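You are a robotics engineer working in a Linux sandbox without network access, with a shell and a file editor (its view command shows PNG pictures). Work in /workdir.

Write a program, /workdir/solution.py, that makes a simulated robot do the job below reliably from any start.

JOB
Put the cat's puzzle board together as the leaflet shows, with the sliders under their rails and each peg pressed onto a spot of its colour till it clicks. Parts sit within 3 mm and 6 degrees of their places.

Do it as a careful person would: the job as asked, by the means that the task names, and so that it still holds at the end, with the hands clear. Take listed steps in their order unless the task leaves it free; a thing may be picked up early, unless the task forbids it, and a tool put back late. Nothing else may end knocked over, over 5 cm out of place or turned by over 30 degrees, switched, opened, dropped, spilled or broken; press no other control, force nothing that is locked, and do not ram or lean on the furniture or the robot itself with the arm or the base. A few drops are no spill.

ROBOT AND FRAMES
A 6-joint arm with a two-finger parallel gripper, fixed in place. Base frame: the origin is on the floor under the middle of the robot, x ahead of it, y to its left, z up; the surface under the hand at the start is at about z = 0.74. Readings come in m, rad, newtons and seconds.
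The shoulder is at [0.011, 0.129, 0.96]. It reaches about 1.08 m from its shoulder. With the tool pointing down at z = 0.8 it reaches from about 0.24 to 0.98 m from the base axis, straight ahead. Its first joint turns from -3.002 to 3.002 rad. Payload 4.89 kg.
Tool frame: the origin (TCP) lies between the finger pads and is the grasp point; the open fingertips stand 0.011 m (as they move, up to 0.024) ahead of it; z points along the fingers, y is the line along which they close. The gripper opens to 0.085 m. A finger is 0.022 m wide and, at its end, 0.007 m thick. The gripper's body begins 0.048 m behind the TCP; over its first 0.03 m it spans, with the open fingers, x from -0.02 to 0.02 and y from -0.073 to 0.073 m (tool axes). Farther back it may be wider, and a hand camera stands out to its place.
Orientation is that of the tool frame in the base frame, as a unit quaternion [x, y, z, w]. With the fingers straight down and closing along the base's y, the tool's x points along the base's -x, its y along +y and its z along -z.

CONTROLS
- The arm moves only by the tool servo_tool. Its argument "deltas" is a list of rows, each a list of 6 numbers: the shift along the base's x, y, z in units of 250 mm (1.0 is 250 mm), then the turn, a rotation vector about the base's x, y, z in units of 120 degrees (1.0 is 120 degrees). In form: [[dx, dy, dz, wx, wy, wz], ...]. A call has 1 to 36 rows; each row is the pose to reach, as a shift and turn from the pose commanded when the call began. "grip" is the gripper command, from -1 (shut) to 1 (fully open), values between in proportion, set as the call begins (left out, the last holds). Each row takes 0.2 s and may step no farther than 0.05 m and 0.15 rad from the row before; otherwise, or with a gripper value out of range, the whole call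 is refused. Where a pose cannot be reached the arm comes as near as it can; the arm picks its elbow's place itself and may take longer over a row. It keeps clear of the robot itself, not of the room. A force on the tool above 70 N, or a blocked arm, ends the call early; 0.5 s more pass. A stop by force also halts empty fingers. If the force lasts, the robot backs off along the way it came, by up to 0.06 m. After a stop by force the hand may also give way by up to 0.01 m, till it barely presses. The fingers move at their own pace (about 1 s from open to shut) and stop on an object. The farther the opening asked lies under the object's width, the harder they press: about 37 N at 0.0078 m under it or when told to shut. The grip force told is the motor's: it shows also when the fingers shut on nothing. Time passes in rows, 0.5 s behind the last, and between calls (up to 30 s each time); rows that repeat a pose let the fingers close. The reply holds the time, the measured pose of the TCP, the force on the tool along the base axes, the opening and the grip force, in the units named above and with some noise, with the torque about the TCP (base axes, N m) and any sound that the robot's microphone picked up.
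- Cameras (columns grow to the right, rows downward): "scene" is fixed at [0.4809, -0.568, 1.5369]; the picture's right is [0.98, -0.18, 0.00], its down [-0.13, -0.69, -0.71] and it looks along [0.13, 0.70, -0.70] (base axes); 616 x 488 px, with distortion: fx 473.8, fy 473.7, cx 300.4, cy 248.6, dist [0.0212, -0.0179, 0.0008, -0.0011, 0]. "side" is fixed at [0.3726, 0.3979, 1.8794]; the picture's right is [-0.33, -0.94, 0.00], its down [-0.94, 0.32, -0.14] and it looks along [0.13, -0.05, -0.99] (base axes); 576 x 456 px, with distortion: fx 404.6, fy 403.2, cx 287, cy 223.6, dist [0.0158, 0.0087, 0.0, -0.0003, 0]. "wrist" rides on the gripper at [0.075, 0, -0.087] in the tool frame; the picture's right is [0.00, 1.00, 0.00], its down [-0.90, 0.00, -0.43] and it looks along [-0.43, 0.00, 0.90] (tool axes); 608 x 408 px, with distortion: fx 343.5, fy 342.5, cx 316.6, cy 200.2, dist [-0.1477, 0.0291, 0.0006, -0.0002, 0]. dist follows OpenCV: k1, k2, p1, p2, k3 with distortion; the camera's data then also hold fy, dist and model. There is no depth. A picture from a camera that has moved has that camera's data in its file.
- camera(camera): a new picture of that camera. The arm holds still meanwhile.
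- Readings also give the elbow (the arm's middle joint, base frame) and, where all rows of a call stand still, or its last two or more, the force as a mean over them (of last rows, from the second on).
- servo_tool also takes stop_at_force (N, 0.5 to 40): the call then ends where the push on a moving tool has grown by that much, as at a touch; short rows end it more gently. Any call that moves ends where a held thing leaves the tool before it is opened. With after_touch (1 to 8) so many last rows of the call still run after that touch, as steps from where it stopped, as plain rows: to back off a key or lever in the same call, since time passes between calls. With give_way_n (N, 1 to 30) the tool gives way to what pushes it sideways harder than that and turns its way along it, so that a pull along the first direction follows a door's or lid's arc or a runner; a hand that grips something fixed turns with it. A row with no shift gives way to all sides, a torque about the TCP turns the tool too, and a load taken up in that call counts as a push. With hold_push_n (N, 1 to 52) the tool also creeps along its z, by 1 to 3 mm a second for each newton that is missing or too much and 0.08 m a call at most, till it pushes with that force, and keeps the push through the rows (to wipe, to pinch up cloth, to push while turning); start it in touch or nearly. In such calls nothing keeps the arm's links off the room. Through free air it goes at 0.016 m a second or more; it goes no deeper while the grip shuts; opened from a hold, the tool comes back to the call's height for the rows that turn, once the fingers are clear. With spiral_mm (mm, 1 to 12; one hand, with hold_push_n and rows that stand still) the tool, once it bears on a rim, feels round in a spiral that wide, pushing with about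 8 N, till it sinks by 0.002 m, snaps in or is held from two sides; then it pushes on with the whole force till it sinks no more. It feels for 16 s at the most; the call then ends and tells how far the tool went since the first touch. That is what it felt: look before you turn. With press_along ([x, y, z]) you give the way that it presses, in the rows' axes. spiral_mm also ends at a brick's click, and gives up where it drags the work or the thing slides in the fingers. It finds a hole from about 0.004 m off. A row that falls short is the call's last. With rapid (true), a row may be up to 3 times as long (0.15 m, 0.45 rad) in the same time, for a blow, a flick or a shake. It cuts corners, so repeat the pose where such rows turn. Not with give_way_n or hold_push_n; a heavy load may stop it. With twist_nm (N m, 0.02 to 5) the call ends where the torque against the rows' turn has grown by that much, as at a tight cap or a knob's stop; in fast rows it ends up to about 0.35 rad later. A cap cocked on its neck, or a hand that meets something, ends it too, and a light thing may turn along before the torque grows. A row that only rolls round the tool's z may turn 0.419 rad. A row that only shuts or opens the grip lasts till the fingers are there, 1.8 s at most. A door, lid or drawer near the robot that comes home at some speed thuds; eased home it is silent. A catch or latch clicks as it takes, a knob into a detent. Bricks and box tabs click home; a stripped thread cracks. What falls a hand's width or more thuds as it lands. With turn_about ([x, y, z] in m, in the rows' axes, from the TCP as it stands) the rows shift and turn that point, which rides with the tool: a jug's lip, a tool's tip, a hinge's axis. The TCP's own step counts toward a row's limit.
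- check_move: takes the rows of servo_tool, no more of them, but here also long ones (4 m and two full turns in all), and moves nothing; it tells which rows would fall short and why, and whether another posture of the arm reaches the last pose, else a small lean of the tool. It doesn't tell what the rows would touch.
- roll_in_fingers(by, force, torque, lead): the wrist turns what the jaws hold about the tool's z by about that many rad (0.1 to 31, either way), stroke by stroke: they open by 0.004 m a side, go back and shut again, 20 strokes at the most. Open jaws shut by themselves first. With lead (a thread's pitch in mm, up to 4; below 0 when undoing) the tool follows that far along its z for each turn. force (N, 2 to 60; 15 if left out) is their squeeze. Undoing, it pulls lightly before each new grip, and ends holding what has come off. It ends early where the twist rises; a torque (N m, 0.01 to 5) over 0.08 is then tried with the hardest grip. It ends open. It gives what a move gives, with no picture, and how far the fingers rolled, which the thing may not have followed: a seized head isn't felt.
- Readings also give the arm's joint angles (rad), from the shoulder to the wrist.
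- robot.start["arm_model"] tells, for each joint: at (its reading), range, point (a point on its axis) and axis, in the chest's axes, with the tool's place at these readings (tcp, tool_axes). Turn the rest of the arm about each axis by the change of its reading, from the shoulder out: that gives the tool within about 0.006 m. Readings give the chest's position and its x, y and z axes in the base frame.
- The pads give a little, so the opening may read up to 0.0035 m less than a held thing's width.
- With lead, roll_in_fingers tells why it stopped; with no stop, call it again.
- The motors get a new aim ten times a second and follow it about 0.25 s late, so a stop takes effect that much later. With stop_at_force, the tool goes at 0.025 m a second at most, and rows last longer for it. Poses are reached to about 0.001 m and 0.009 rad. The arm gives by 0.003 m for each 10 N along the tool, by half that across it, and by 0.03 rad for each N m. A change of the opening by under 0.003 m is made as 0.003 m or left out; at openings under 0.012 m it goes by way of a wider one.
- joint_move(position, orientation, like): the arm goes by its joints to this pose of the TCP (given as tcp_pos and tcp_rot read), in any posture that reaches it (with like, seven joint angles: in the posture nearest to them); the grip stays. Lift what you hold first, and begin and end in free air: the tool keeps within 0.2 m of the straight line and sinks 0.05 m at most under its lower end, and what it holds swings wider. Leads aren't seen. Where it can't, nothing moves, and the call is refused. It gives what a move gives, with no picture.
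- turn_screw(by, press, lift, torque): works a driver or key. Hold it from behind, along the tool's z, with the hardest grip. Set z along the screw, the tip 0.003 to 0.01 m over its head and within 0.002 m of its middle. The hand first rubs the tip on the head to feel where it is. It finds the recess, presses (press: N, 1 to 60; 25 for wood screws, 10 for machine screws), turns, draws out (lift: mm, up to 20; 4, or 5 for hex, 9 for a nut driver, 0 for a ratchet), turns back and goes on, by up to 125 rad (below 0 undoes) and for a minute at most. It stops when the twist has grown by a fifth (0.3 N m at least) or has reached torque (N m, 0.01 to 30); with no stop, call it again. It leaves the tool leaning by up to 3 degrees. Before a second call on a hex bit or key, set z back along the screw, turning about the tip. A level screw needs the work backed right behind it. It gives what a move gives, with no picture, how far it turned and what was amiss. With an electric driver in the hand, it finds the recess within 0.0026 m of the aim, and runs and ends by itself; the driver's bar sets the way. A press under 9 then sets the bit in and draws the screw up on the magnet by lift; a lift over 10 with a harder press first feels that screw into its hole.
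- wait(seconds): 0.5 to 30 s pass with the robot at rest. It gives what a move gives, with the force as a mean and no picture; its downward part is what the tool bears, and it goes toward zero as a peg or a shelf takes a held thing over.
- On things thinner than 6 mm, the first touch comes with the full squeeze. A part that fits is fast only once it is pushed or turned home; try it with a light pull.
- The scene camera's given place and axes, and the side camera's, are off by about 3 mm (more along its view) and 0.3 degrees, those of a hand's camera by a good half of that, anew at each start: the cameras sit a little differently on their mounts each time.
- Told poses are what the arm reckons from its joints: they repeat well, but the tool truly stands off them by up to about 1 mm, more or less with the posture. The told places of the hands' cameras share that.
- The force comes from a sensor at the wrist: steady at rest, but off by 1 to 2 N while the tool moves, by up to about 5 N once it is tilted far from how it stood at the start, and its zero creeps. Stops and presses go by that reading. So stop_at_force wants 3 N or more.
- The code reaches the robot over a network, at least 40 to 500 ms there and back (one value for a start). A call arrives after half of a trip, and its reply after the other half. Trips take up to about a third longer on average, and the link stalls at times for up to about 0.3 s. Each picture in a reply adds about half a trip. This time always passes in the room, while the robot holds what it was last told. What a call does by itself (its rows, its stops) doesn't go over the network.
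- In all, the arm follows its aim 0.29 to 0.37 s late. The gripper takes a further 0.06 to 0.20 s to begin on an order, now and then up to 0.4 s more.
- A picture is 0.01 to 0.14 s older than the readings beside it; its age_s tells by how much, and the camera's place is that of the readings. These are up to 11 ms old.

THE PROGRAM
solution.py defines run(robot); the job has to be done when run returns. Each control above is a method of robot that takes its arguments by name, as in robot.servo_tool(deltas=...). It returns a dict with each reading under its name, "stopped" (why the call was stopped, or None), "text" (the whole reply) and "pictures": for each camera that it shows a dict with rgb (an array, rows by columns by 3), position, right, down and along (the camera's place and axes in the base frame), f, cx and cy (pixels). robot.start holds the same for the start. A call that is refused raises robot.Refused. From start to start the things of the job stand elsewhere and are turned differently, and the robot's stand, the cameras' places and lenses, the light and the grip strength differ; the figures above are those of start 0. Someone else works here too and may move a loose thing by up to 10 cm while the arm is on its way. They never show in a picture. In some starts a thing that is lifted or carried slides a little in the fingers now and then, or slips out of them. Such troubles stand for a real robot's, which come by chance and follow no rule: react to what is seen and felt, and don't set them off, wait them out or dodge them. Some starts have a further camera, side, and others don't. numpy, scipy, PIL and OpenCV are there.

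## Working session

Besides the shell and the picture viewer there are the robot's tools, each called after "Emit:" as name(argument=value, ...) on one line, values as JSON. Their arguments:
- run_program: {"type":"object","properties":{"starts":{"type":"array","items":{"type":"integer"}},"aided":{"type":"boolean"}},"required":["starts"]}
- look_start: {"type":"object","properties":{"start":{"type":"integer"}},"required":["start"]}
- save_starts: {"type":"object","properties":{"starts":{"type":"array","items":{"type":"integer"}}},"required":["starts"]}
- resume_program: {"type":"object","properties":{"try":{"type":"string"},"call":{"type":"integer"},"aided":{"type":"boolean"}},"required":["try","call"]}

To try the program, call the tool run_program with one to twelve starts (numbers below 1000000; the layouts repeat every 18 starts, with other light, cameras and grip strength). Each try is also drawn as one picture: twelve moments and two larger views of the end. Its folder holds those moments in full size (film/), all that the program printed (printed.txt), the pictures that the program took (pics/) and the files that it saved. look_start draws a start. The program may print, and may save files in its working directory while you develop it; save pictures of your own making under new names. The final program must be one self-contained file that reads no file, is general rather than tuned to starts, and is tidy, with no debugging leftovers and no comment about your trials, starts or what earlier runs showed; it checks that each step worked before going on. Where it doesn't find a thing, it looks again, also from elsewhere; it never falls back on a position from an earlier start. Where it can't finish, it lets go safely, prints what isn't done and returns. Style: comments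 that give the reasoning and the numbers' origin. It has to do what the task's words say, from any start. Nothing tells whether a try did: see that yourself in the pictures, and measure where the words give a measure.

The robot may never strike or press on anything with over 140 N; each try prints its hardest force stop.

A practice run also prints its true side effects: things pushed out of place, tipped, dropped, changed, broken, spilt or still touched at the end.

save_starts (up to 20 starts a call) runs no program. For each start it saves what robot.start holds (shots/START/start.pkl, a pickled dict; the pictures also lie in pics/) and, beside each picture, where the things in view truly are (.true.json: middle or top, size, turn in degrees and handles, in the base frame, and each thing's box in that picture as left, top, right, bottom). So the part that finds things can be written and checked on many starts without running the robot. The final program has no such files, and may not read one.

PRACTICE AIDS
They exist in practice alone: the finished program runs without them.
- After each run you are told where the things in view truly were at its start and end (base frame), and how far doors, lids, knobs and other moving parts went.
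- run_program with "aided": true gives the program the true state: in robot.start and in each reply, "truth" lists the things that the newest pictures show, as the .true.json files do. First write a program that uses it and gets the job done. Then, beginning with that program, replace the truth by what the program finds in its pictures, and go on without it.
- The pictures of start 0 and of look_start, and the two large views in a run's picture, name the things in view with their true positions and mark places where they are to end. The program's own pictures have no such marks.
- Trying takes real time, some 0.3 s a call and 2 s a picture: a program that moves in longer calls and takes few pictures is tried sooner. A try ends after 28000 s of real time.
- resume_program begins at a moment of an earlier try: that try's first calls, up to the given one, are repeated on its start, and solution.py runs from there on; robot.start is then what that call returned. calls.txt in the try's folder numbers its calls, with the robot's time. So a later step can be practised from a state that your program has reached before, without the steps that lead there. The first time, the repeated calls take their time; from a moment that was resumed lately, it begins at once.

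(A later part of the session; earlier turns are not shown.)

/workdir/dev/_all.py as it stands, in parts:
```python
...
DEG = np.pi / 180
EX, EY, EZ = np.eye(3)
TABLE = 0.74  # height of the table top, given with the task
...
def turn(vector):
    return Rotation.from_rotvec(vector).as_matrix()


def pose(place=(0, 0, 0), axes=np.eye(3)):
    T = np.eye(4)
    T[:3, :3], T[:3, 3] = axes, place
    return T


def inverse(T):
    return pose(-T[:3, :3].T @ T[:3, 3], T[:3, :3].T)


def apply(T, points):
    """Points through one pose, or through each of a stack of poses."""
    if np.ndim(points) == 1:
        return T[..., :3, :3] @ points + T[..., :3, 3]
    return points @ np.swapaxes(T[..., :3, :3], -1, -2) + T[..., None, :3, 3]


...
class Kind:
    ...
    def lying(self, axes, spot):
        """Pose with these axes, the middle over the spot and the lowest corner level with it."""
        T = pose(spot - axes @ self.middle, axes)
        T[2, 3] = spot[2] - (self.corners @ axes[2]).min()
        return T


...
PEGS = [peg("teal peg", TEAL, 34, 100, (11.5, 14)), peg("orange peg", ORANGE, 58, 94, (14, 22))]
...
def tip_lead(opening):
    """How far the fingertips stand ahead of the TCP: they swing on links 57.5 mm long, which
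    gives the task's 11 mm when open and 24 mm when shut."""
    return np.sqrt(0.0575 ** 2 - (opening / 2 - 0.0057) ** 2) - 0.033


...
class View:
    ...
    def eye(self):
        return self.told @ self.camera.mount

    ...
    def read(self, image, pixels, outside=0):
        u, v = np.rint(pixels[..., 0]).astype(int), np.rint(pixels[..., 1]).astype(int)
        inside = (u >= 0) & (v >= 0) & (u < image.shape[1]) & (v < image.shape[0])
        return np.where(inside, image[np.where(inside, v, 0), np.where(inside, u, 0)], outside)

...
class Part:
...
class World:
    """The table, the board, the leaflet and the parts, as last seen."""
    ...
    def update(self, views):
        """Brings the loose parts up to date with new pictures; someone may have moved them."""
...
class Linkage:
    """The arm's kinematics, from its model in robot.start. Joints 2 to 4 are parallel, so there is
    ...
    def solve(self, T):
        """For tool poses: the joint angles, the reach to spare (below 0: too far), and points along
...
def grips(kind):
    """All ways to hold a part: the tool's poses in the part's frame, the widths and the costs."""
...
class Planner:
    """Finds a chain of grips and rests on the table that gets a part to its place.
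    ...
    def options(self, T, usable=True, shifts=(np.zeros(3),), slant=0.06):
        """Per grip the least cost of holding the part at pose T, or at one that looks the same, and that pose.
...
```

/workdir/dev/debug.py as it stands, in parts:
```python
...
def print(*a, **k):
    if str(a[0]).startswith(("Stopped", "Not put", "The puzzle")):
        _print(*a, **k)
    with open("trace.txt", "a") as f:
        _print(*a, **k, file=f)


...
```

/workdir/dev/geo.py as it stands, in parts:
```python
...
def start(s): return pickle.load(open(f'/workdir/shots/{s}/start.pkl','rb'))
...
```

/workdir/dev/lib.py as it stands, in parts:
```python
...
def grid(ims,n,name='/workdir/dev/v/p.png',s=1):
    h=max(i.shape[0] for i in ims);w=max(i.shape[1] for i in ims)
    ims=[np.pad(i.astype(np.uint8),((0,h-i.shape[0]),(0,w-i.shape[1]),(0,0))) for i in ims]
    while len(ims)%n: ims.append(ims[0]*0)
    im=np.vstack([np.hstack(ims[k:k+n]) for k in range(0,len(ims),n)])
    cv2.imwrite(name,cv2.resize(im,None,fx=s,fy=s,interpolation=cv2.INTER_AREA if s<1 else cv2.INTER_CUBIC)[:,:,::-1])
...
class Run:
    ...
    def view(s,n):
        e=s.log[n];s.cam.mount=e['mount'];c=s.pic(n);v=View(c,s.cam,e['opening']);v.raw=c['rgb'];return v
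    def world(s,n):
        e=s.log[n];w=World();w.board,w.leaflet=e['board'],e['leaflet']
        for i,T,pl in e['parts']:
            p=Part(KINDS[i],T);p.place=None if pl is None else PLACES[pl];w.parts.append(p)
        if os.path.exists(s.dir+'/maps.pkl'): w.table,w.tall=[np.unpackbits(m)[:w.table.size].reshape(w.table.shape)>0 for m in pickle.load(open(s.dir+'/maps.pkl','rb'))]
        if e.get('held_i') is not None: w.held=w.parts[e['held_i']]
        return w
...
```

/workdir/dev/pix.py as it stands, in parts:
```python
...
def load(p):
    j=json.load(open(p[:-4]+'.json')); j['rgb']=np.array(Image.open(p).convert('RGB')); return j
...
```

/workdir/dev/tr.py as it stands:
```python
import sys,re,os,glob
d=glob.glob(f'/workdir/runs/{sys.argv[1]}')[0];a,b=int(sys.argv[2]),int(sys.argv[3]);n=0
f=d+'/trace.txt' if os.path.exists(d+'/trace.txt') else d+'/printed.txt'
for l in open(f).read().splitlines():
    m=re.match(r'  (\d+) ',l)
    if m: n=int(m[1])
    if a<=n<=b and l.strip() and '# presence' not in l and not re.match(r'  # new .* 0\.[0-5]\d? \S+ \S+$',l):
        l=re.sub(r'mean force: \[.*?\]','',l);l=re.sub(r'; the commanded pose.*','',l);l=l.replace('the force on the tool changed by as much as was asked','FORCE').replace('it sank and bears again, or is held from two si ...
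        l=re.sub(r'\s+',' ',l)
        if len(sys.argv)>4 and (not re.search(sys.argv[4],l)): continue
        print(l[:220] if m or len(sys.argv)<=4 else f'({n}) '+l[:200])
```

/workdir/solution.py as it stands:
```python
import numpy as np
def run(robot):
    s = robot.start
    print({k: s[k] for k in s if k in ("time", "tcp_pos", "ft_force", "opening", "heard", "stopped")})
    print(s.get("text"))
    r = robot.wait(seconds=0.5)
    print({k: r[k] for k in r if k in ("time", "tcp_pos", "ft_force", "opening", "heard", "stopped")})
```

```bash
cd /workdir/dev; python tr.py 023_start112 160 215 | cut -c1-200 | head -80; ls /workdir/runs/026_start112 /workdir/runs/025_start723023; cat /workdir/runs/026_start112/printed.txt | head -40
```

```text
 160 t=309.3 rows 1 p=[ 783.6 -142.7 817.1] F=[0.2, 0.1, -0.3] o=33.1/0.0 
 161 t=310.5 rows 2 p=[ 784. -142.9 863.5] F=[0.2, 0.1, 0.1] o=33.1/0.3 
 162 t=312.2 rows 4 {grip: 1.0} p=[ 780. -136.4 888.2] F=[0.2, -0.2, 0.0] o=85.1/0.0 
 163 t=313.4 rows 2 p=[ 779.9 -136.5 865.4] F=[0.2, -0.2, -0.1] o=85.1/0.0 
 164 picture
 165 t=317.5 rows 15 {grip: 1.0} p=[ 780.1 -147.3 865.5] F=[0.2, 0.0, -0.1] o=85.1/0.0 
 166 picture
 # board d=[-0. 0.2 0. ] r=[ 0. 0. -0.1] 0.94 386.0
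== teal peg t=317.5 call 166 cost 11.3 w 31 tilt 45>50 last False at [ 889. -651. 753.]
 167 t=324.3 rows 22 {grip: 1.0} p=[ 840.5 -572.6 864.1] F=[-0.9, 1.0, -0.5] o=85.1/0.0 
 168 t=325.7 rows 3 {grip: 1.0} p=[ 846. -611.7 859.1] F=[-0.9, 1.3, -0.1] o=85.1/0.2 
 169 t=327.2 rows 3 p=[ 845.9 -611.6 815.6] F=[-1.4, 1.1, -0.2] o=85.1/0.1 
 170 picture
 # pick teal peg d=[-3.2 0.8 -0.1] r=[-0. -0.7 3.9]
 171 t=329.6 rows 1 {grip: -0.04} p=[ 845.9 -611.5 815.4] F=[-1.0, 1.0, -0.3] o=41.2/0.0 
 172 t=331.1 rows 3 p=[ 874.6 -649.5 787.3] F=[-1.1, 1.3, -0.1] o=41.2/0.1 
 173 t=332.9 rows 5 {saf: 7} p=[ 874.4 -649.4 766.1] F=[-1.1, 0.8, 0.0] o=41.2/0.0 
 174 t=334.7 rows 1 {grip: -1.0} p=[ 874.4 -649.4 766. ] F=[-0.8, 1.1, -0.1] o=0.0/24.6 
 175 t=336.4 rows 1 {grip: -0.04} p=[ 874.4 -649.4 766. ] F=[-0.6, 1.1, -0.2] o=41.2/0.0 
Setback: the jaws didnt get the teal peg
 176 t=338.2 rows 5 p=[ 874. -649.2 865.7] F=[-0.7, 1.2, -0.2] o=41.2/0.1 
 177 t=342.5 rows 17 {grip: 1.0} p=[662.7 -92.4 941.7] F=[0.0, -0.5, -0.1] o=85.1/0.0 
 178 picture
 179 t=346.3 rows 14 {grip: 1.0} p=[ 626.5 -169.6 941.9] F=[0.2, 0.2, 0.1] o=85.1/0.1 
 180 picture
 181 t=350.0 rows 13 {grip: 1.0} p=[ 699.4 -212.5 941.6] F=[-0.4, -0.1, 0.0] o=85.1/0.0 
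 182 picture
 # board d=[-0.1 -0.1 0. ] r=[ 0. 0. -0.1] 0.98 831.0
 # judge stop pin d=[ 0.2 -0.4 0. ] r=[-0. -0. 0.] 0.65 0.01
 # judge blue slider d=[-1.9 -0.9 0. ] r=[0. 0. 0.] 0.62 -1.86
 # judge yellow slider d=[-1.7 -1.6 0. ] r=[0. 0. 0.] 0.84 -1.66
 # judge red slider d=[-2.9 -1.9 0. ] r=[0. 0. 0.] 0.79 -2.93
 183 t=353.8 rows 12 {grip: 1.0} p=[ 737.7 -581.9 941.9] F=[-0.4, -0.4, -0.2] o=85.1/0.0 
 184 picture
 185 t=357.5 rows 13 {grip: 1.0} p=[ 729.5 -592.5 942.3] F=[0.0, -0.4, 0.0] o=85.1/0.1 
 186 picture
 187 t=361.3 rows 14 {grip: 1.0} p=[ 775.7 -535.1 942.5] F=[-0.2, -0.6, -0.2] o=85.1/0.1 
 188 picture
 # gone teal peg at [ 885.7 -649.7 752.9] tilt 100 0.67
 # new teal peg at [ 900.4 -669.7 752.9] tilt 100 0.88 0.92 1.0
== teal peg t=361.3 call 188 cost 5.7 w 22 tilt 10>10 last False at [ 552. -742. 753.]
 189 t=369.0 rows 22 {grip: 1.0} p=[ 548.7 -744.4 854.6] F=[-0.3, 0.0, 0.4] o=85.1/0.1 
 190 t=370.1 rows 1 {grip: 1.0} p=[ 548.7 -744.3 854.5] F=[-0.1, -0.2, 0.4] o=85.1/0.0 
 191 t=371.3 rows 2 p=[ 548.2 -745.1 837.9] F=[-0.7, -0.4, 0.6] o=85.1/0.1 
 192 picture
 # pick teal peg d=[ 0.5 -0.7 0. ] r=[-0.1 -0. -0.6]
 193 t=373.4 rows 1 {grip: -0.25} p=[ 548.3 -744.8 837.2] F=[-0.7, -0.3, 0.4] o=32.0/0.2 
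 194 t=374.7 rows 2 p=[ 560.6 -742.4 791.5] F=[0.1, 0.0, -0.2] o=32.0/0.0 
 195 t=376.5 rows 5 {saf: 7} p=[ 560.6 -742.5 769. ] F=[-0.5, -0.5, 0.4] o=32.0/0.2 
 196 t=378.1 rows 1 {grip: -1.0} p=[ 560.6 -742.5 768.9] F=[-0.4, -0.4, 0.5] o=22.1/45.8 
 197 t=379.4 rows 2 p=[ 560.4 -742.2 800.9] F=[-0.7, -0.2, -0.2] o=22.1/45.6 
 198 t=384.6 rows 22 p=[ 642.2 -533. 804.7] F=[0.0, -0.5, 0.3] o=22.1/45.5 
 199 t=387.2 rows 9 p=[ 672.1 -456. 804.4] F=[0.2, -0.8, -0.1] o=22.1/45.8 
 200 t=388.5 rows 2 p=[ 672. -456.2 798.9] F=[0.4, -0.8, 0.3] o=22.1/46.2 
 201 picture
 # TRUE held teal peg d=[118. 308.2 1.1] in tool [132.6 301.4 22.3] tilt 0 for 100
 202 t=391.2 rows 8 {saf: 5} p=[ 672. -456.1 769.2] F=[0.5, -1.0, 0.9] o=22.1/45.0 row 8: FORCE
 # down d=[-0. -0.1 0.3] r=[-0. -0. 0.]
 203 t=392.6 rows 1 {grip: -0.2} p=[ 672. -456.1 769.2] F=[0.2, -0.7, 0.4] o=34.5/0.1 
 204 t=393.9 rows 2 p=[ 672.2 -456.1 793.9] F=[0.5, -0.6, 0.0] o=34.5/0.1 
== teal peg t=393.9 call 204 cost 3.5 w 22 tilt 50>50 last False at [ 678. -462. 753.]
 205 t=397.0 rows 3 p=[ 672.3 -455.9 864.8] F=[0.1, -0.6, 0.0] o=34.5/0.2 
 206 t=401.0 rows 16 {grip: 1.0} p=[ 620.2 -403.6 865.8] F=[-1.1, 0.7, 0.3] o=85.1/0.1 
 207 t=402.4 rows 3 p=[ 619.6 -404.1 810.4] F=[-1.4, 0.8, -0.3] o=85.1/0.1 
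 208 picture
 # pick teal peg d=[-3.5 0.7 -0. ] r=[ 0.4 -0.4 -3.2]
 209 t=405.6 rows 1 {grip: -0.25} p=[ 619.6 -404.1 810.5] F=[-1.5, 0.8, -0.3] o=32.4/0.0 
 210 t=406.9 rows 2 p=[ 654.2 -440.9 787.5] F=[-1.0, 1.0, 0.0] o=32.4/0.2 
 211 t=408.7 rows 5 {saf: 7} p=[ 654.6 -441. 765.6] F=[-1.2, 0.6, 0.2] o=32.4/0.0 
 212 t=410.3 rows 1 {grip: -1.0} p=[ 654.6 -441. 765.6] F=[-1.1, 0.7, 0.2] o=20.0/45.7 
 213 t=411.6 rows 2 p=[ 654.5 -441. 797. ] F=[-1.2, 0.7, -0.5] o=20.0/45.4 
 214 t=416.6 rows 21 p=[ 661.1 -466.7 803.2] F=[0.9, -0.2, 2.5] o=20.0/45.6 
 215 t=417.9 rows 2 p=[ 661.2 -466.8 795.6] F=[0.9, -0.1, 2.8] o=20.0/46.1 
/workdir/runs/025_start723023:
calls.txt
film
film.png
printed.txt
solution.py

/workdir/runs/026_start112:
calls.txt
film
film.png
printed.txt
solution.py
{'stopped': "stopped in row 11: the force on the tool changed by as much as was asked; the commanded pose now lies on the row's line, as far along as the tool got", 'time': 303.4, 'tcp_pos': [0.7841, -0.1428, 0.7933], 'ft_force': [1.4, -0.8, -5.8], 'opening': 0.0216, 'heard': 'snap'}
time: 303.4
tcp_pos: [0.7841, -0.1428, 0.7933]
tcp_rot: [0.562, 0.827, -0.001, -0.001]
ft_force: [1.4, -0.8, -5.8]
wrist_torque: [-0.05, 0.05, 0.02]
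opening: 0.0216
finger_force: 46.1
joint angles: [-0.377, 0.794, 0.0, 1.379, 2.171, 1.573, 0.817]
elbow: [0.344, -0.105, 1.258]
joints allow a turn about the tool's z of: [2.094, -3.84]
chest position: [0.0002, -0.0001, 0.96]
chest axes: [[1.0, 0.0, -0.0002], [0.0, 1.0, 0.0], [0.0002, 0.0, 1.0]]
heard: snap
stopped in row 11: the force on the tool changed by as much as was asked; the commanded pose now lies on the row's line, as far along as the tool got
{'stopped': None, 'time': 304.5, 'tcp_pos': [0.784, -0.1427, 0.7943], 'ft_force': [-0.9, -0.1, -6.3], 'opening': 0.0216}
```

```bash
cd /workdir/dev; cat > t40.py <<'E'
from lib import *
R=Run('023_start112'); w=R.world(166)
st=pickle.load(open(glob.glob('/workdir/shots/202/start.pkl')[0],'rb'))
print(open('/workdir/runs/023_start112/calls.txt').read()[:300])
lk=Linkage(st); print(lk.points[0],lk.upper,lk.fore,lk.wrist,lk.hand,lk.aside)
for p in w.parts:
    if not p.place: print(p.kind.name,p.middle,p.pose[:3,2])
print(w.leaflet)
v=R.view(170); ims=[v.raw]; ims.append(R.view(186).raw); ims.append(np.array(Image.open('/workdir/runs/023_start112/pics/000_scene.png').convert('RGB')))
ims.append(R.view(188).raw)
grid(ims,2)
for s in (4,22,112,612022):
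    for d in glob.glob(f'/workdir/runs/*_start{s}'):
        f=d+'/pics/000_scene.json'
        print(d, os.path.exists(d+'/trace.txt'))
E
python t40.py; for r in 006_start4 008_start4 009_start4 015_start22; do echo $r; grep -h '== teal' /workdir/runs/$r/trace.txt /workdir/runs/$r/printed.txt 2>/dev/null; done
```

```text
1 3.7 s servo_tool
2 6.6 s servo_tool
3 6.7 s camera
4 9.7 s servo_tool
5 9.8 s camera
6 12.7 s servo_tool
7 12.8 s camera
8 15.2 s servo_tool
9 15.3 s camera
10 18.2 s servo_tool
11 18.3 s camera
12 21.2 s servo_tool
13 21.3 s camera
14 31.7 s servo_tool
15 31.8 s camera
16 35.5 s servo_tool
17 35.
[0.06 0.   0.96] 0.4250204132913229 0.39200328896849346 0.09998496223648387 0.24195455781297914 0.13399133694288778
cover [ 0.651 -0.343  0.755] [0. 0. 1.]
cover [ 0.502 -0.375  0.755] [0. 0. 1.]
upright [0.822 0.193 0.782] [0. 0. 1.]
upright [0.569 0.138 0.782] [0. 0. 1.]
upright [ 0.488 -0.028  0.782] [0. 0. 1.]
cup [0.585 0.047 0.758] [ 0. -0.  1.]
cup [0.619 0.207 0.758] [0. 0. 1.]
green drum [0.864 0.068 0.759] [0. 0. 1.]
purple drum [0.716 0.047 0.759] [0. 0. 1.]
orange peg [ 0.764 -0.401  0.75 ] [ 0.17   0.983 -0.07 ]
orange peg [ 0.576 -0.505  0.75 ] [ 0.969 -0.235 -0.07 ]
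orange peg [ 0.483 -0.473  0.75 ] [ 0.982  0.176 -0.07 ]
teal peg [ 0.568 -0.74   0.75 ] [ 0.973  0.152 -0.174]
teal peg [ 0.887 -0.668  0.75 ] [-0.094 -0.98  -0.174]
[[ 1.    -0.01   0.     0.895]
 [ 0.01   1.     0.    -0.217]
 [ 0.     0.     1.     0.74 ]
 [ 0.     0.     0.     1.   ]]
/workdir/runs/006_start4 False
/workdir/runs/009_start4 True
/workdir/runs/008_start4 False
/workdir/runs/015_start22 True
/workdir/runs/026_start112 False
/workdir/runs/023_start112 True
/workdir/runs/022_start112 False
/workdir/runs/022_start612022 False
006_start4
008_start4
== teal peg t=338.0 call 151 cost 6.4 w 22 tilt 21>20 last False at [ 901. -523.  753.]
== teal peg t=368.2 call 165 cost 3.4 w 22 tilt 50>50 last False at [ 763. -298.  753.]
== teal peg t=398.0 call 179 cost 0.2 w 22 tilt 0>0 last True at [ 746. -298.  740.]
== teal peg t=451.5 call 204 cost 5.9 w 22 tilt 4>0 last False at [ 554. -744.  753.]
== teal peg t=491.0 call 219 cost 3.5 w 22 tilt 50>50 last False at [ 538. -610.  753.]
== teal peg t=522.2 call 233 cost 0.3 w 22 tilt 0>0 last True at [ 526. -598.  740.]
009_start4
== teal peg t=249.8 call 109 cost 5.8 w 22 tilt 20>20 last False at [ 901. -523.  753.]
== teal peg t=285.7 call 125 cost 3.5 w 22 tilt 50>50 last False at [ 682. -462.  753.]
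== teal peg t=318.1 call 140 cost 0.3 w 22 tilt 0>0 last True at [ 666. -450.  740.]
== teal peg t=373.9 call 165 cost 11.1 w 33 tilt 44>40 last False at [ 891. -652.  753.]
== teal peg t=408.1 call 180 cost 3.5 w 22 tilt 50>50 last False at [ 678. -438.  753.]
== teal peg t=443.1 call 195 cost 0.3 w 22 tilt 0>0 last True at [ 666. -450.  740.]
== teal peg t=497.5 call 220 cost 5.7 w 22 tilt 10>10 last False at [ 554. -744.  753.]
== teal peg t=537.9 call 236 cost 3.4 w 22 tilt 50>50 last False at [ 538. -610.  753.]
== teal peg t=571.6 call 251 cost 0.2 w 22 tilt 0>0 last True at [ 526. -598.  740.]
015_start22
== teal peg t=212.6 call 109 cost 6.3 w 22 tilt 31>30 last False at [ 899. -524.  753.]
== teal peg t=243.0 call 125 cost 3.4 w 22 tilt 50>50 last False at [ 682. -466.  753.]
== teal peg t=270.1 call 140 cost 0.2 w 22 tilt 0>0 last True at [ 670. -454.  740.]
== teal peg t=308.3 call 164 cost 9.1 w 33 tilt 40>40 last False at [ 889. -654.  753.]
== teal peg t=334.6 call 178 cost 3.5 w 22 tilt 50>50 last False at [ 682. -442.  753.]
== teal peg t=364.3 call 193 cost 0.3 w 22 tilt 0>0 last True at [ 670. -454.  740.]
== teal peg t=401.5 call 217 cost 5.7 w 22 tilt 10>10 last False at [ 552. -746.  753.]
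== teal peg t=435.9 call 233 cost 3.5 w 22 tilt 50>50 last False at [ 542. -614.  753.]
== teal peg t=464.8 call 248 cost 0.2 w 22 tilt 0>0 last True at [ 530. -602.  740.]
```

View /workdir/dev/v/p.png

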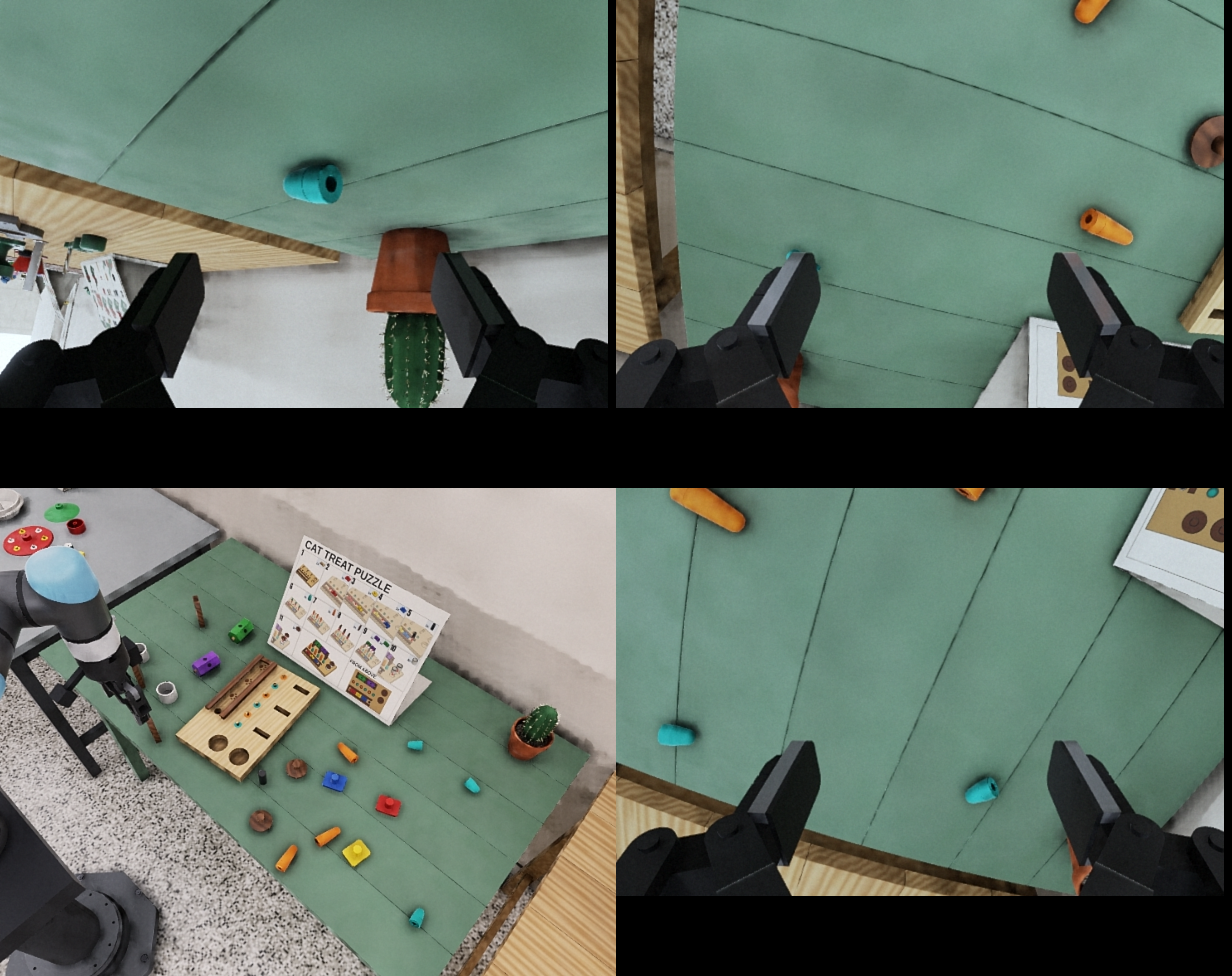

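```bash
cd /workdir/dev; ls; cat > t41.py <<'E'
from lib import *
st=pickle.load(open('/workdir/shots/202/start.pkl','rb')); lk=Linkage(st)
for f in glob.glob('/workdir/shots/202/pics/000_scene.true.json')+glob.glob('/workdir/shots/256/pics/000_scene.true.json'):
    t=json.load(open(f)); print([x for x in (t if isinstance(t,list) else t['things']) if 'teal' in x['name']])
def contacts(kind,grip,width):
    pts=apply(inverse(grip),kind.skin); pts[:,2]-=tip_lead(width)
    return [np.round(pts[(s*pts[:,1]).argmax()]*1000,1) for s in (1,-1)]
for run,n in (('023_start112',166),('023_start112',188),('015_start22',164),('009_start4',165)):
    try: R=Run(run); w=R.world(n)
    except Exception as e: print(run,e); continue
    if run=='023_start112' and n==188:
        w.update([R.view(k) for k in (184,186,188)])
    p=max((p for p in w.parts if p.kind is PEGS[0] and not p.place),key=lambda p:np.linalg.norm(p.middle))
    print(run,n,p.pose[:3,3],p.pose[:3,2],np.linalg.norm((p.middle-lk.points[0])[:2]))
    pl=Planner(lk,w,p); here,froms=pl.options(p.pose,slant=0.5); c=here+pl.own_costs
    for k in np.argsort(c)[:14]:
        if np.isfinite(c[k]):
            T=froms[k]@pl.grips[k]
            print('  %.2f own %.2f w %.0f tilt %.0f slant %.0f ang %.0f spare %.0f'%(c[k],pl.own_costs[k],pl.widths[k]*1000,np.degrees(np.arccos(-T[2,2])),np.degrees(T[2,1]),np.degrees(np.arcsin(abs(pl.grips[k][2,1]))),lk.solve(T)[1]*1000),contacts(p.kind,pl.grips[k],pl.widths[k]))
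E
python t41.py
```

```text
_all.py
before_tidy.py
board.pkl
build.sh
colours.py
debug.py
e20.py
e21.py
e22.py
e23.py
e24.py
ed.py
ends.py
final_021.py
fitboard.py
geo.py
held.py
lib.py
ls_truth.py
meas.py
moved.py
pix.pkl
pix.py
rect.py
rep.py
shapes_fit.py
solution_010.py
src
src_007
src_008
src_009
src_010
src_015
src_020
src_021
src_022
t0.py
t021.txt
t1.py
t10.py
t11.py
t12.py
t13.py
t14.py
t15.py
t16.py
t17.py
t18.py
t19.py
t2.py
t20.py
t21.py
t22.py
t3.py
t30.py
t31.py
t32.py
t33.py
t4.py
t40.py
t5.py
t6.py
t7.py
t8.py
t9.py
tidy1.py
tr.py
v
world10.pkl
world12.pkl
world13.pkl
world14.pkl
world16.pkl
world17.pkl
world2.pkl
world4.pkl
world5.pkl
world6.pkl
world7.pkl
world9.pkl
x1.py
x2.py
x3.py
x4.py
xlib.py
[{'name': 'short teal peg', 'centre': [0.891, -0.509, 0.75], 'size': [0.022, 0.022, 0.034], 'yaw': 122.0, 'tilt': 100, 'foot_top_z': [0.736, 0.764], 'box': [437, 287, 456, 299]}]
[{'name': 'short teal peg', 'centre': [0.891, -0.509, 0.75], 'size': [0.022, 0.022, 0.034], 'yaw': 122.0, 'tilt': 100, 'foot_top_z': [0.736, 0.764], 'box': [430, 273, 449, 285]}]
023_start112 166 [ 0.889 -0.651  0.753] [-0.094 -0.98  -0.174] 1.063157773289328
  5.30 own 2.61 w 31 tilt 45 slant -4 ang 47 spare 15 [array([ 0.5, 15.5, -1.2]), array([ -4.1, -19.2,   5.7])]
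023_start112 188 [ 0.9   -0.67   0.753] [-0.463 -0.869 -0.174] 1.077770888733459
015_start22 164 [ 0.889 -0.654  0.753] [-0.03  -0.984 -0.174] 1.0660074062786167
  3.12 own 2.61 w 31 tilt 50 slant -0 ang 47 spare 22 [array([ 0.5, 15.5, -1.2]), array([ -4.1, -19.2,   5.7])]
  3.21 own 2.55 w 30 tilt 50 slant -0 ang 34 spare 12 [array([ 0.2, 15.2, -5.2]), array([ -6.8, -16.8,   8.8])]
  3.29 own 2.67 w 33 tilt 40 slant -0 ang 47 spare 6 [array([ 0.3, 15.5, -1.1]), array([ -5.4, -19.2,   4.8])]
009_start4 165 [ 0.891 -0.652  0.753] [-0.03  -0.984 -0.174] 1.0659131379027935
  5.28 own 2.67 w 33 tilt 44 slant 3 ang 47 spare 14 [array([ 0.3, 15.5, -1.1]), array([ -5.4, -19.2,   4.8])]
  5.38 own 2.55 w 30 tilt 43 slant 4 ang 34 spare 7 [array([ 0.7, 15.2, -5.1]), array([ -8.6, -16.8,   7.5])]
  5.49 own 2.55 w 30 tilt 43 slant -4 ang 34 spare 7 [array([ 8.6, 16.8,  7.5]), array([ -0.7, -15.2,  -5.1])]
```

```bash
cd /workdir/dev; cat x4.py xlib.py | head -120; cat > t42.py <<'E'
"""Greatest distance at which a lying peg can be taken, by its heading against the radial direction."""
from lib import *
st=pickle.load(open('/workdir/shots/202/start.pkl','rb')); lk=Linkage(st)
w=World()
for kind in PEGS:
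    t=time.time(); G=grips(kind); print(kind.name,len(G[0]),'grips',round(time.time()-t,1),'s')
    part=Part(kind,np.eye(4)); pl=Planner(lk,w,part); out=[]
    for ang in range(0,181,10):
        best=None
        for r in np.arange(1.12,0.9,-0.01):
            T=kind.lying(turn(EZ*ang*DEG)@kind.rests[1],np.array([0.06+r,0,TABLE]))
            c=pl.options(T,slant=0.5)[0]+pl.own_costs
            if np.isfinite(c.min()):
                k=c.argmin(); best='%d:%.2f(%d)'%(ang,r,round(np.degrees(np.arcsin(abs(pl.grips[k][2,1]))))); break
        out.append(best)
    print(' '.join(out))
E
time python t42.py
```

```text
def run(robot):
    x=X(robot)
    b=np.array([t for t in robot.start['truth'] if t['name']=='puzzle board'][0]['centre'])
    for c in robot.start['pictures']:
        d=dict(robot.start['pictures'][c]); d['tag']='start'; d['cam']=c; d['truth']=robot.start['truth']; d['opening']=0.085; x.pics.append(d)
    order=[(-0.2,-0.33),(-0.2,0),(-0.2,0.33),(0.0,0.33),(0.0,0),(0.0,-0.33)]
    for dx,dy in order:
        p=np.array([b[0]+dx+0.03,b[1]+dy,1.08]); R=DOWN
        while x.kin.ik(pose(p,R))[1]<0.01: p[0]-=0.02
        x.swing(p,R,hold=1); x.pic(tag='survey')
    for az,el,d in [(0,68,0.30),(80,68,0.30),(-80,68,0.30)]:
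        p,R=x.campose([b[0],b[1],0.76],az,el,d)
        if x.kin.ik(pose(p,R))[1]<0.002: continue
        x.swing(p,R,hold=1); x.pic(tag='board')
    for dy in (-0.3,0.3):
        p=np.array([b[0]-0.06,b[1]+dy,0.87]); R=DOWN
        while x.kin.ik(pose(p,R))[1]<0.01: p[0]-=0.02
        x.over(p,R,z=0.92,hold=1); x.pic(tag='near')
import numpy as np, cv2, pickle, time
from scipy.spatial.transform import Rotation as Rot
def unit(v): v=np.asarray(v,float); return v/np.linalg.norm(v)
def rz(a): return Rot.from_rotvec([0,0,a]).as_matrix()
def rv(v): return Rot.from_rotvec(v).as_matrix()
def pose(p=(0,0,0),R=np.eye(3)):
    T=np.eye(4);T[:3,:3]=R;T[:3,3]=p;return T
DOWN=np.diag([-1.,1,-1])
CAMP=np.array([0.075,0,-0.0868]); CAMR=np.array([[0,1,0],[-0.9025,0,-0.4308],[-0.4308,0,0.9025]]).T
class Kin:
    def __init__(s,start):
        m=start['arm_model']; k=[0,1,3,4,5,6]
        s.at=np.array(m['at'])[k]; s.rng=np.array(m['range'])[k]; s.pt=np.array(m['point'])[k]+start['chest position']; s.ax=np.array(m['axis'])[k]
        s.ax/=np.linalg.norm(s.ax,axis=1)[:,None]
        s.T0=pose(np.array(m['tcp'])+start['chest position'],Rot.from_matrix(np.array(m['tool_axes']).T).as_matrix())
        n=s.ax[1]; flat=lambda v: np.linalg.norm(v-n*(v@n))
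        s.a2=flat(s.pt[2]-s.pt[1]); s.a3=flat(s.pt[3]-s.pt[2]); s.d4=(s.pt[4]-s.pt[0])@n
        s.d5=-(s.pt[5]-s.pt[4])@s.ax[4]; s.d6=(s.T0[:3,3]-s.pt[4])@s.ax[5]
        s.off=0; s.off=s.at-s.ik(s.T0)[0]
    def ik(s,T):
        z=T[:3,2]; W=T[:3,3]-z*s.d6-s.pt[0]
        q1=np.arctan2(W[1],W[0])-np.arcsin(s.d4/np.hypot(W[0],W[1]))
        n=np.array([-np.sin(q1),np.cos(q1),0]); e=np.array([np.cos(q1),np.sin(q1),0])
        a5=unit(np.cross(n,z)); V=W+a5*s.d5; r,h=V@e,V[2]; d=np.hypot(r,h)
        q3=np.arccos(np.clip((d*d-s.a2**2-s.a3**2)/(2*s.a2*s.a3),-1,1))
        q2=np.arctan2(r,h)-np.arctan2(s.a3*np.sin(q3),s.a2+s.a3*np.cos(q3))
        q4=q2+q3+np.arctan2(-a5[2],-a5@e)
        q5=np.arccos(z@n); q6=np.arctan2(-T[:3,1]@a5,T[:3,0]@a5)
        return np.array([q1,q2,q3,q4,q5,q6])+s.off, s.a2+s.a3-d
    def fk(s,q):
        T=np.eye(4)
        for a,p,d in zip(s.ax,s.pt,q-s.at):
            R=rv(a*d); T=T@pose(p-R@p,R)
        return T@s.T0
class X:
    def __init__(s,robot):
        s.r=robot; s.last=robot.start; s.sync(); s.pics=[]; s.kin=Kin(robot.start)
    def meas(s): return pose(s.last['tcp_pos'],Rot.from_quat(s.last['tcp_rot']).as_matrix())
    def sync(s): s.T=s.meas()
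    @property
    def p(s): return s.T[:3,3].copy()
    @property
    def R(s): return s.T[:3,:3].copy()
    def follow(s,Ts,hold=0,say=False,**kw):
        Ts=list(Ts)+[Ts[-1]]*hold
        while Ts:
            n=len(Ts) if len(Ts)<=20 else 18
            part,Ts=Ts[:n],Ts[n:]
            rows=[[float(v) for v in np.r_[(T[:3,3]-s.p)/0.25,Rot.from_matrix(T[:3,:3]@s.R.T).as_rotvec()/(2*np.pi/3)]] for T in part]
            s.last=s.r.servo_tool(deltas=rows,**kw)
            if say: print(s.last['text'])
            s.T=part[-1]
            if s.last['stopped']:
                print('STOP',s.last['stopped']); s.sync(); break
            if np.linalg.norm(s.p-s.last['tcp_pos'])>0.004:
                print('OFF',s.p,s.last['text']); s.sync(); break
        return s.last
    def go(s,p=None,R=None,step=0.045,ang=0.14,**kw):
        p=s.p if p is None else np.asarray(p,float); R=s.R if R is None else R
        dp=p-s.p; w=Rot.from_matrix(R@s.R.T).as_rotvec()
        n=int(max(1,np.ceil(np.linalg.norm(dp)/step),np.ceil(np.linalg.norm(w)/ang)))
        return s.follow([pose(s.p+dp*k/n,rv(w*k/n)@s.R) for k in range(1,n+1)],**kw)
    def swing(s,p,R,**kw):
        T=pose(p,R); qa,_=s.kin.ik(s.T); qb,m=s.kin.ik(T); assert m>0,('reach',p,m)
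        n=1
        while True:
            Ts=[s.T]+[s.kin.fk(qa+(qb-qa)*k/n) for k in range(1,n)]+[T]
            if all(np.linalg.norm(a[:3,3]-b[:3,3])<0.047 and Rot.from_matrix(a[:3,:3]@b[:3,:3].T).magnitude()<0.145 for a,b in zip(Ts,Ts[1:])): break
            n+=1
        return s.follow(Ts[1:],**kw)
    def over(s,p,R,z=0.88,**kw):
        if s.p[2]<z-0.002: s.go([s.p[0],s.p[1],z])
        s.swing([p[0],p[1],max(z,p[2])],R)
        return s.go(p,R,**kw)
    def grip(s,w,hold=0,**kw):
        return s.go(grip=float(np.clip(w/0.085*2-1,-1,1)),hold=hold,**kw)
    def pic(s,cam='wrist',tag=''):
        r=s.r.camera(camera=cam); c=dict(r['pictures'][cam]); c['tag']=tag; c['tool']=s.meas(); c['cmd']=s.T; c['opening']=s.last['opening']; c['truth']=r.get('truth'); c['cam']=cam; s.pics.append(c); s.save(); return c
    def save(s): pickle.dump(s.pics,open('pics.pkl','wb'))
    def campose(s,target,az,el,dist):
        az=np.radians(az);el=np.radians(el)
        a=np.array([np.cos(az)*np.cos(el),np.sin(az)*np.cos(el),-np.sin(el)]); r=np.array([-np.sin(az),np.cos(az),0]); d=np.cross(a,r)
        R=np.c_[r,d,a]@CAMR.T; u,_,vt=np.linalg.svd(R); R=u@vt
        return np.asarray(target)-a*dist-R@CAMP,R
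teal peg 788 grips 0.2 s
0:1.09(0) 10:1.09(0) 20:1.09(20) 30:1.08(20) 40:1.09(34) 50:1.08(47) 60:1.08(47) 70:1.07(47) 80:1.07(80) 90:1.07(80) 100:1.07(80) 110:1.06(80) 120:1.07(47) 130:1.08(47) 140:1.08(47) 150:1.08(34) 160:1.07(20) 170:1.07(0) 180:1.08(0)
orange peg 740 grips 0.2 s
0:1.09(0) 10:1.09(0) 20:1.10(20) 30:1.10(20) 40:1.09(35) 50:1.09(48) 60:1.08(48) 70:1.07(48) 80:1.06(86) 90:1.07(86) 100:1.07(86) 110:1.06(86) 120:1.06(48) 130:1.06(48) 140:1.06(35) 150:1.06(20) 160:1.06(20) 170:1.06(0) 180:1.06(0)
real	0m5.109s
user	0m4.449s
sys	0m0.275s
```

```bash
cd /workdir/runs; for d in 01[5-9]* 020* 023*; do f=$d/trace.txt; [ -f $f ] || f=$d/printed.txt; grep -A9 -E '^== (teal|orange) peg.* w (2[3-9]|[3-9][0-9]) ' $f | grep -E '^==|grip' | grep -v "'grip': 1.0" | cut -c1-150 | sed "s/^/$d /"; done; ls 018_start27 019_start27; tail -30 020_start27/solution.py
```

```text
015_start22 == teal peg t=308.3 call 164 cost 9.1 w 33 tilt 40>40 last False at [ 889. -654.  753.]
015_start22   168 t=317.4 rows 1 {'grip': 0.01} p=[ 846.  -624.3  821.3] F=[-1.0, -0.1, 1.0] o=43.2/0.0 mean force: [-1.05, -0.16, 1.06]
015_start27 == orange peg t=495.7 call 287 cost 6.6 w 59 tilt 22>5 last False at [968. -20. 752.]
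015_start27   291 t=503.9 rows 1 {'grip': 0.62} p=[933.6   5.8 831.2] F=[0.2, -0.3, 0.9] o=69.2/0.1 mean force: [0.21, -0.4, 0.91]
015_start27   294 t=509.6 rows 1 {'grip': -1.0} p=[958.6   7.6 767. ] F=[0.0, -0.9, 2.8] o=57.6/39.2 mean force: [-0.19, -0.88, 1.92]
015_start27 == orange peg t=694.2 call 399 cost 7.4 w 59 tilt 37>5 last False at [1010.  -10.  752.]
015_start27   404 t=702.4 rows 1 {'grip': 0.62} p=[954.4  19.7 822.5] F=[-0.8, 0.0, 1.3] o=69.2/0.1 mean force: [-0.63, -0.22, 1.2]
015_start27   407 t=708.7 rows 1 {'grip': -1.0} p=[995.4  17.7 772.8] F=[-4.2, -4.3, 11.7] o=0.0/8.1 mean force: [-3.98, -2.82, 9.08]
015_start32 == orange peg t=696.0 call 345 cost 7.9 w 29 tilt 29>30 last False at [999. -57. 752.]
020_start27 == orange peg t=1076.8 call 227 cost 6.7 w 59 tilt 10>10 last False at [1010.  -10.  752.]
020_start27   232 t=1084.8 rows 1 {'grip': 0.62} p=[995.2  20.2 832. ] F=[0.3, 0.2, 0.7] o=68.9/0.1 mean force: [0.23, 0.16, 0.68]
020_start27   235 t=1089.1 rows 1 {'grip': 0.27} p=[1007.1   19.6  763.1] F=[-0.5, -0.3, 1.2] o=58.8/27.1 mean force: [-0.12, -0.27, 1.33]
023_start112 == teal peg t=317.5 call 166 cost 11.3 w 31 tilt 45>50 last False at [ 889. -651.  753.]
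023_start112   171 t=329.6 rows 1 {'grip': -0.04} p=[ 845.9 -611.5  815.4] F=[-1.0, 1.0, -0.3] o=41.2/0.0 mean force: [-1.12, 1.02, -0.14]
023_start51021 == orange peg t=473.9 call 256 cost 6.7 w 59 tilt 30>0 last False at [969. -21. 752.]
023_start51021   260 t=482.5 rows 1 {'grip': 0.62} p=[931.2   5.2 824.9] F=[0.8, 0.9, 0.3] o=69.2/0.0 mean force: [0.61, 0.65, 0.07]
023_start51021   263 t=488.6 rows 1 {'grip': 0.27} p=[964.    8.  764.2] F=[0.7, 0.1, 0.0] o=58.4/20.5 mean force: [0.14, 0.2, 0.12]
018_start27:
calls.txt
film
film.png
pics
printed.txt
solution.py

019_start27:
calls.txt
film
film.png
log.pkl
maps.pkl
pics
printed.txt
solution.py
trace.txt
                print(f"  {_STATE['n']} picture")
                if w.held and r.get("truth"):
                    T = j.arm.pose @ j.hold
                    c = apply(T, w.held.kind.middle)
                    ts = [t for t in r["truth"] if _same(w.held.kind, t)]
                    if ts:
                        t = min(ts, key=lambda t: np.linalg.norm(c - t["centre"]))
                        print(f"  # TRUE held {w.held.kind.name} d={(t['centre']-c)*1000} in tool {(t['centre']-c)@j.arm.pose[:3,:3]*1000} tilt {t['tilt']} for {_tilt(T,1)}")
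            else:
                _STATE["t"] = r["time"]
                known = ("time", "tcp_", "ft_force", "wrist_torque", "opening", "finger_force", "joint", "elbow", "chest", "truth")
                extra = " | ".join(l for l in r["text"].splitlines() if not l.startswith(known))[:330]
                if "heard" in extra and "keys" not in _STATE:
                    _STATE["keys"] = 1
                    print("  KEYS", list(r), r.get("heard"))
                o = {a: (round(b, 2) if isinstance(b, float) else b) for a, b in k.items() if a not in ("deltas", "press_along")}
                print(f"  {_STATE['n']} t={r['time']} rows {len(k.get('deltas', []))} {o or ''} p={np.array(r['tcp_pos'])*1000} F={r['ft_force']} o={r['opening']*1000:.1f}/{r['finger_force']} {extra}")
            return r
        return call


_init = Job.__init__


def _spy_init(self, robot):
    _STATE["job"] = self
    _init(self, _Spy(robot))


Job.__init__ = _spy_init
```

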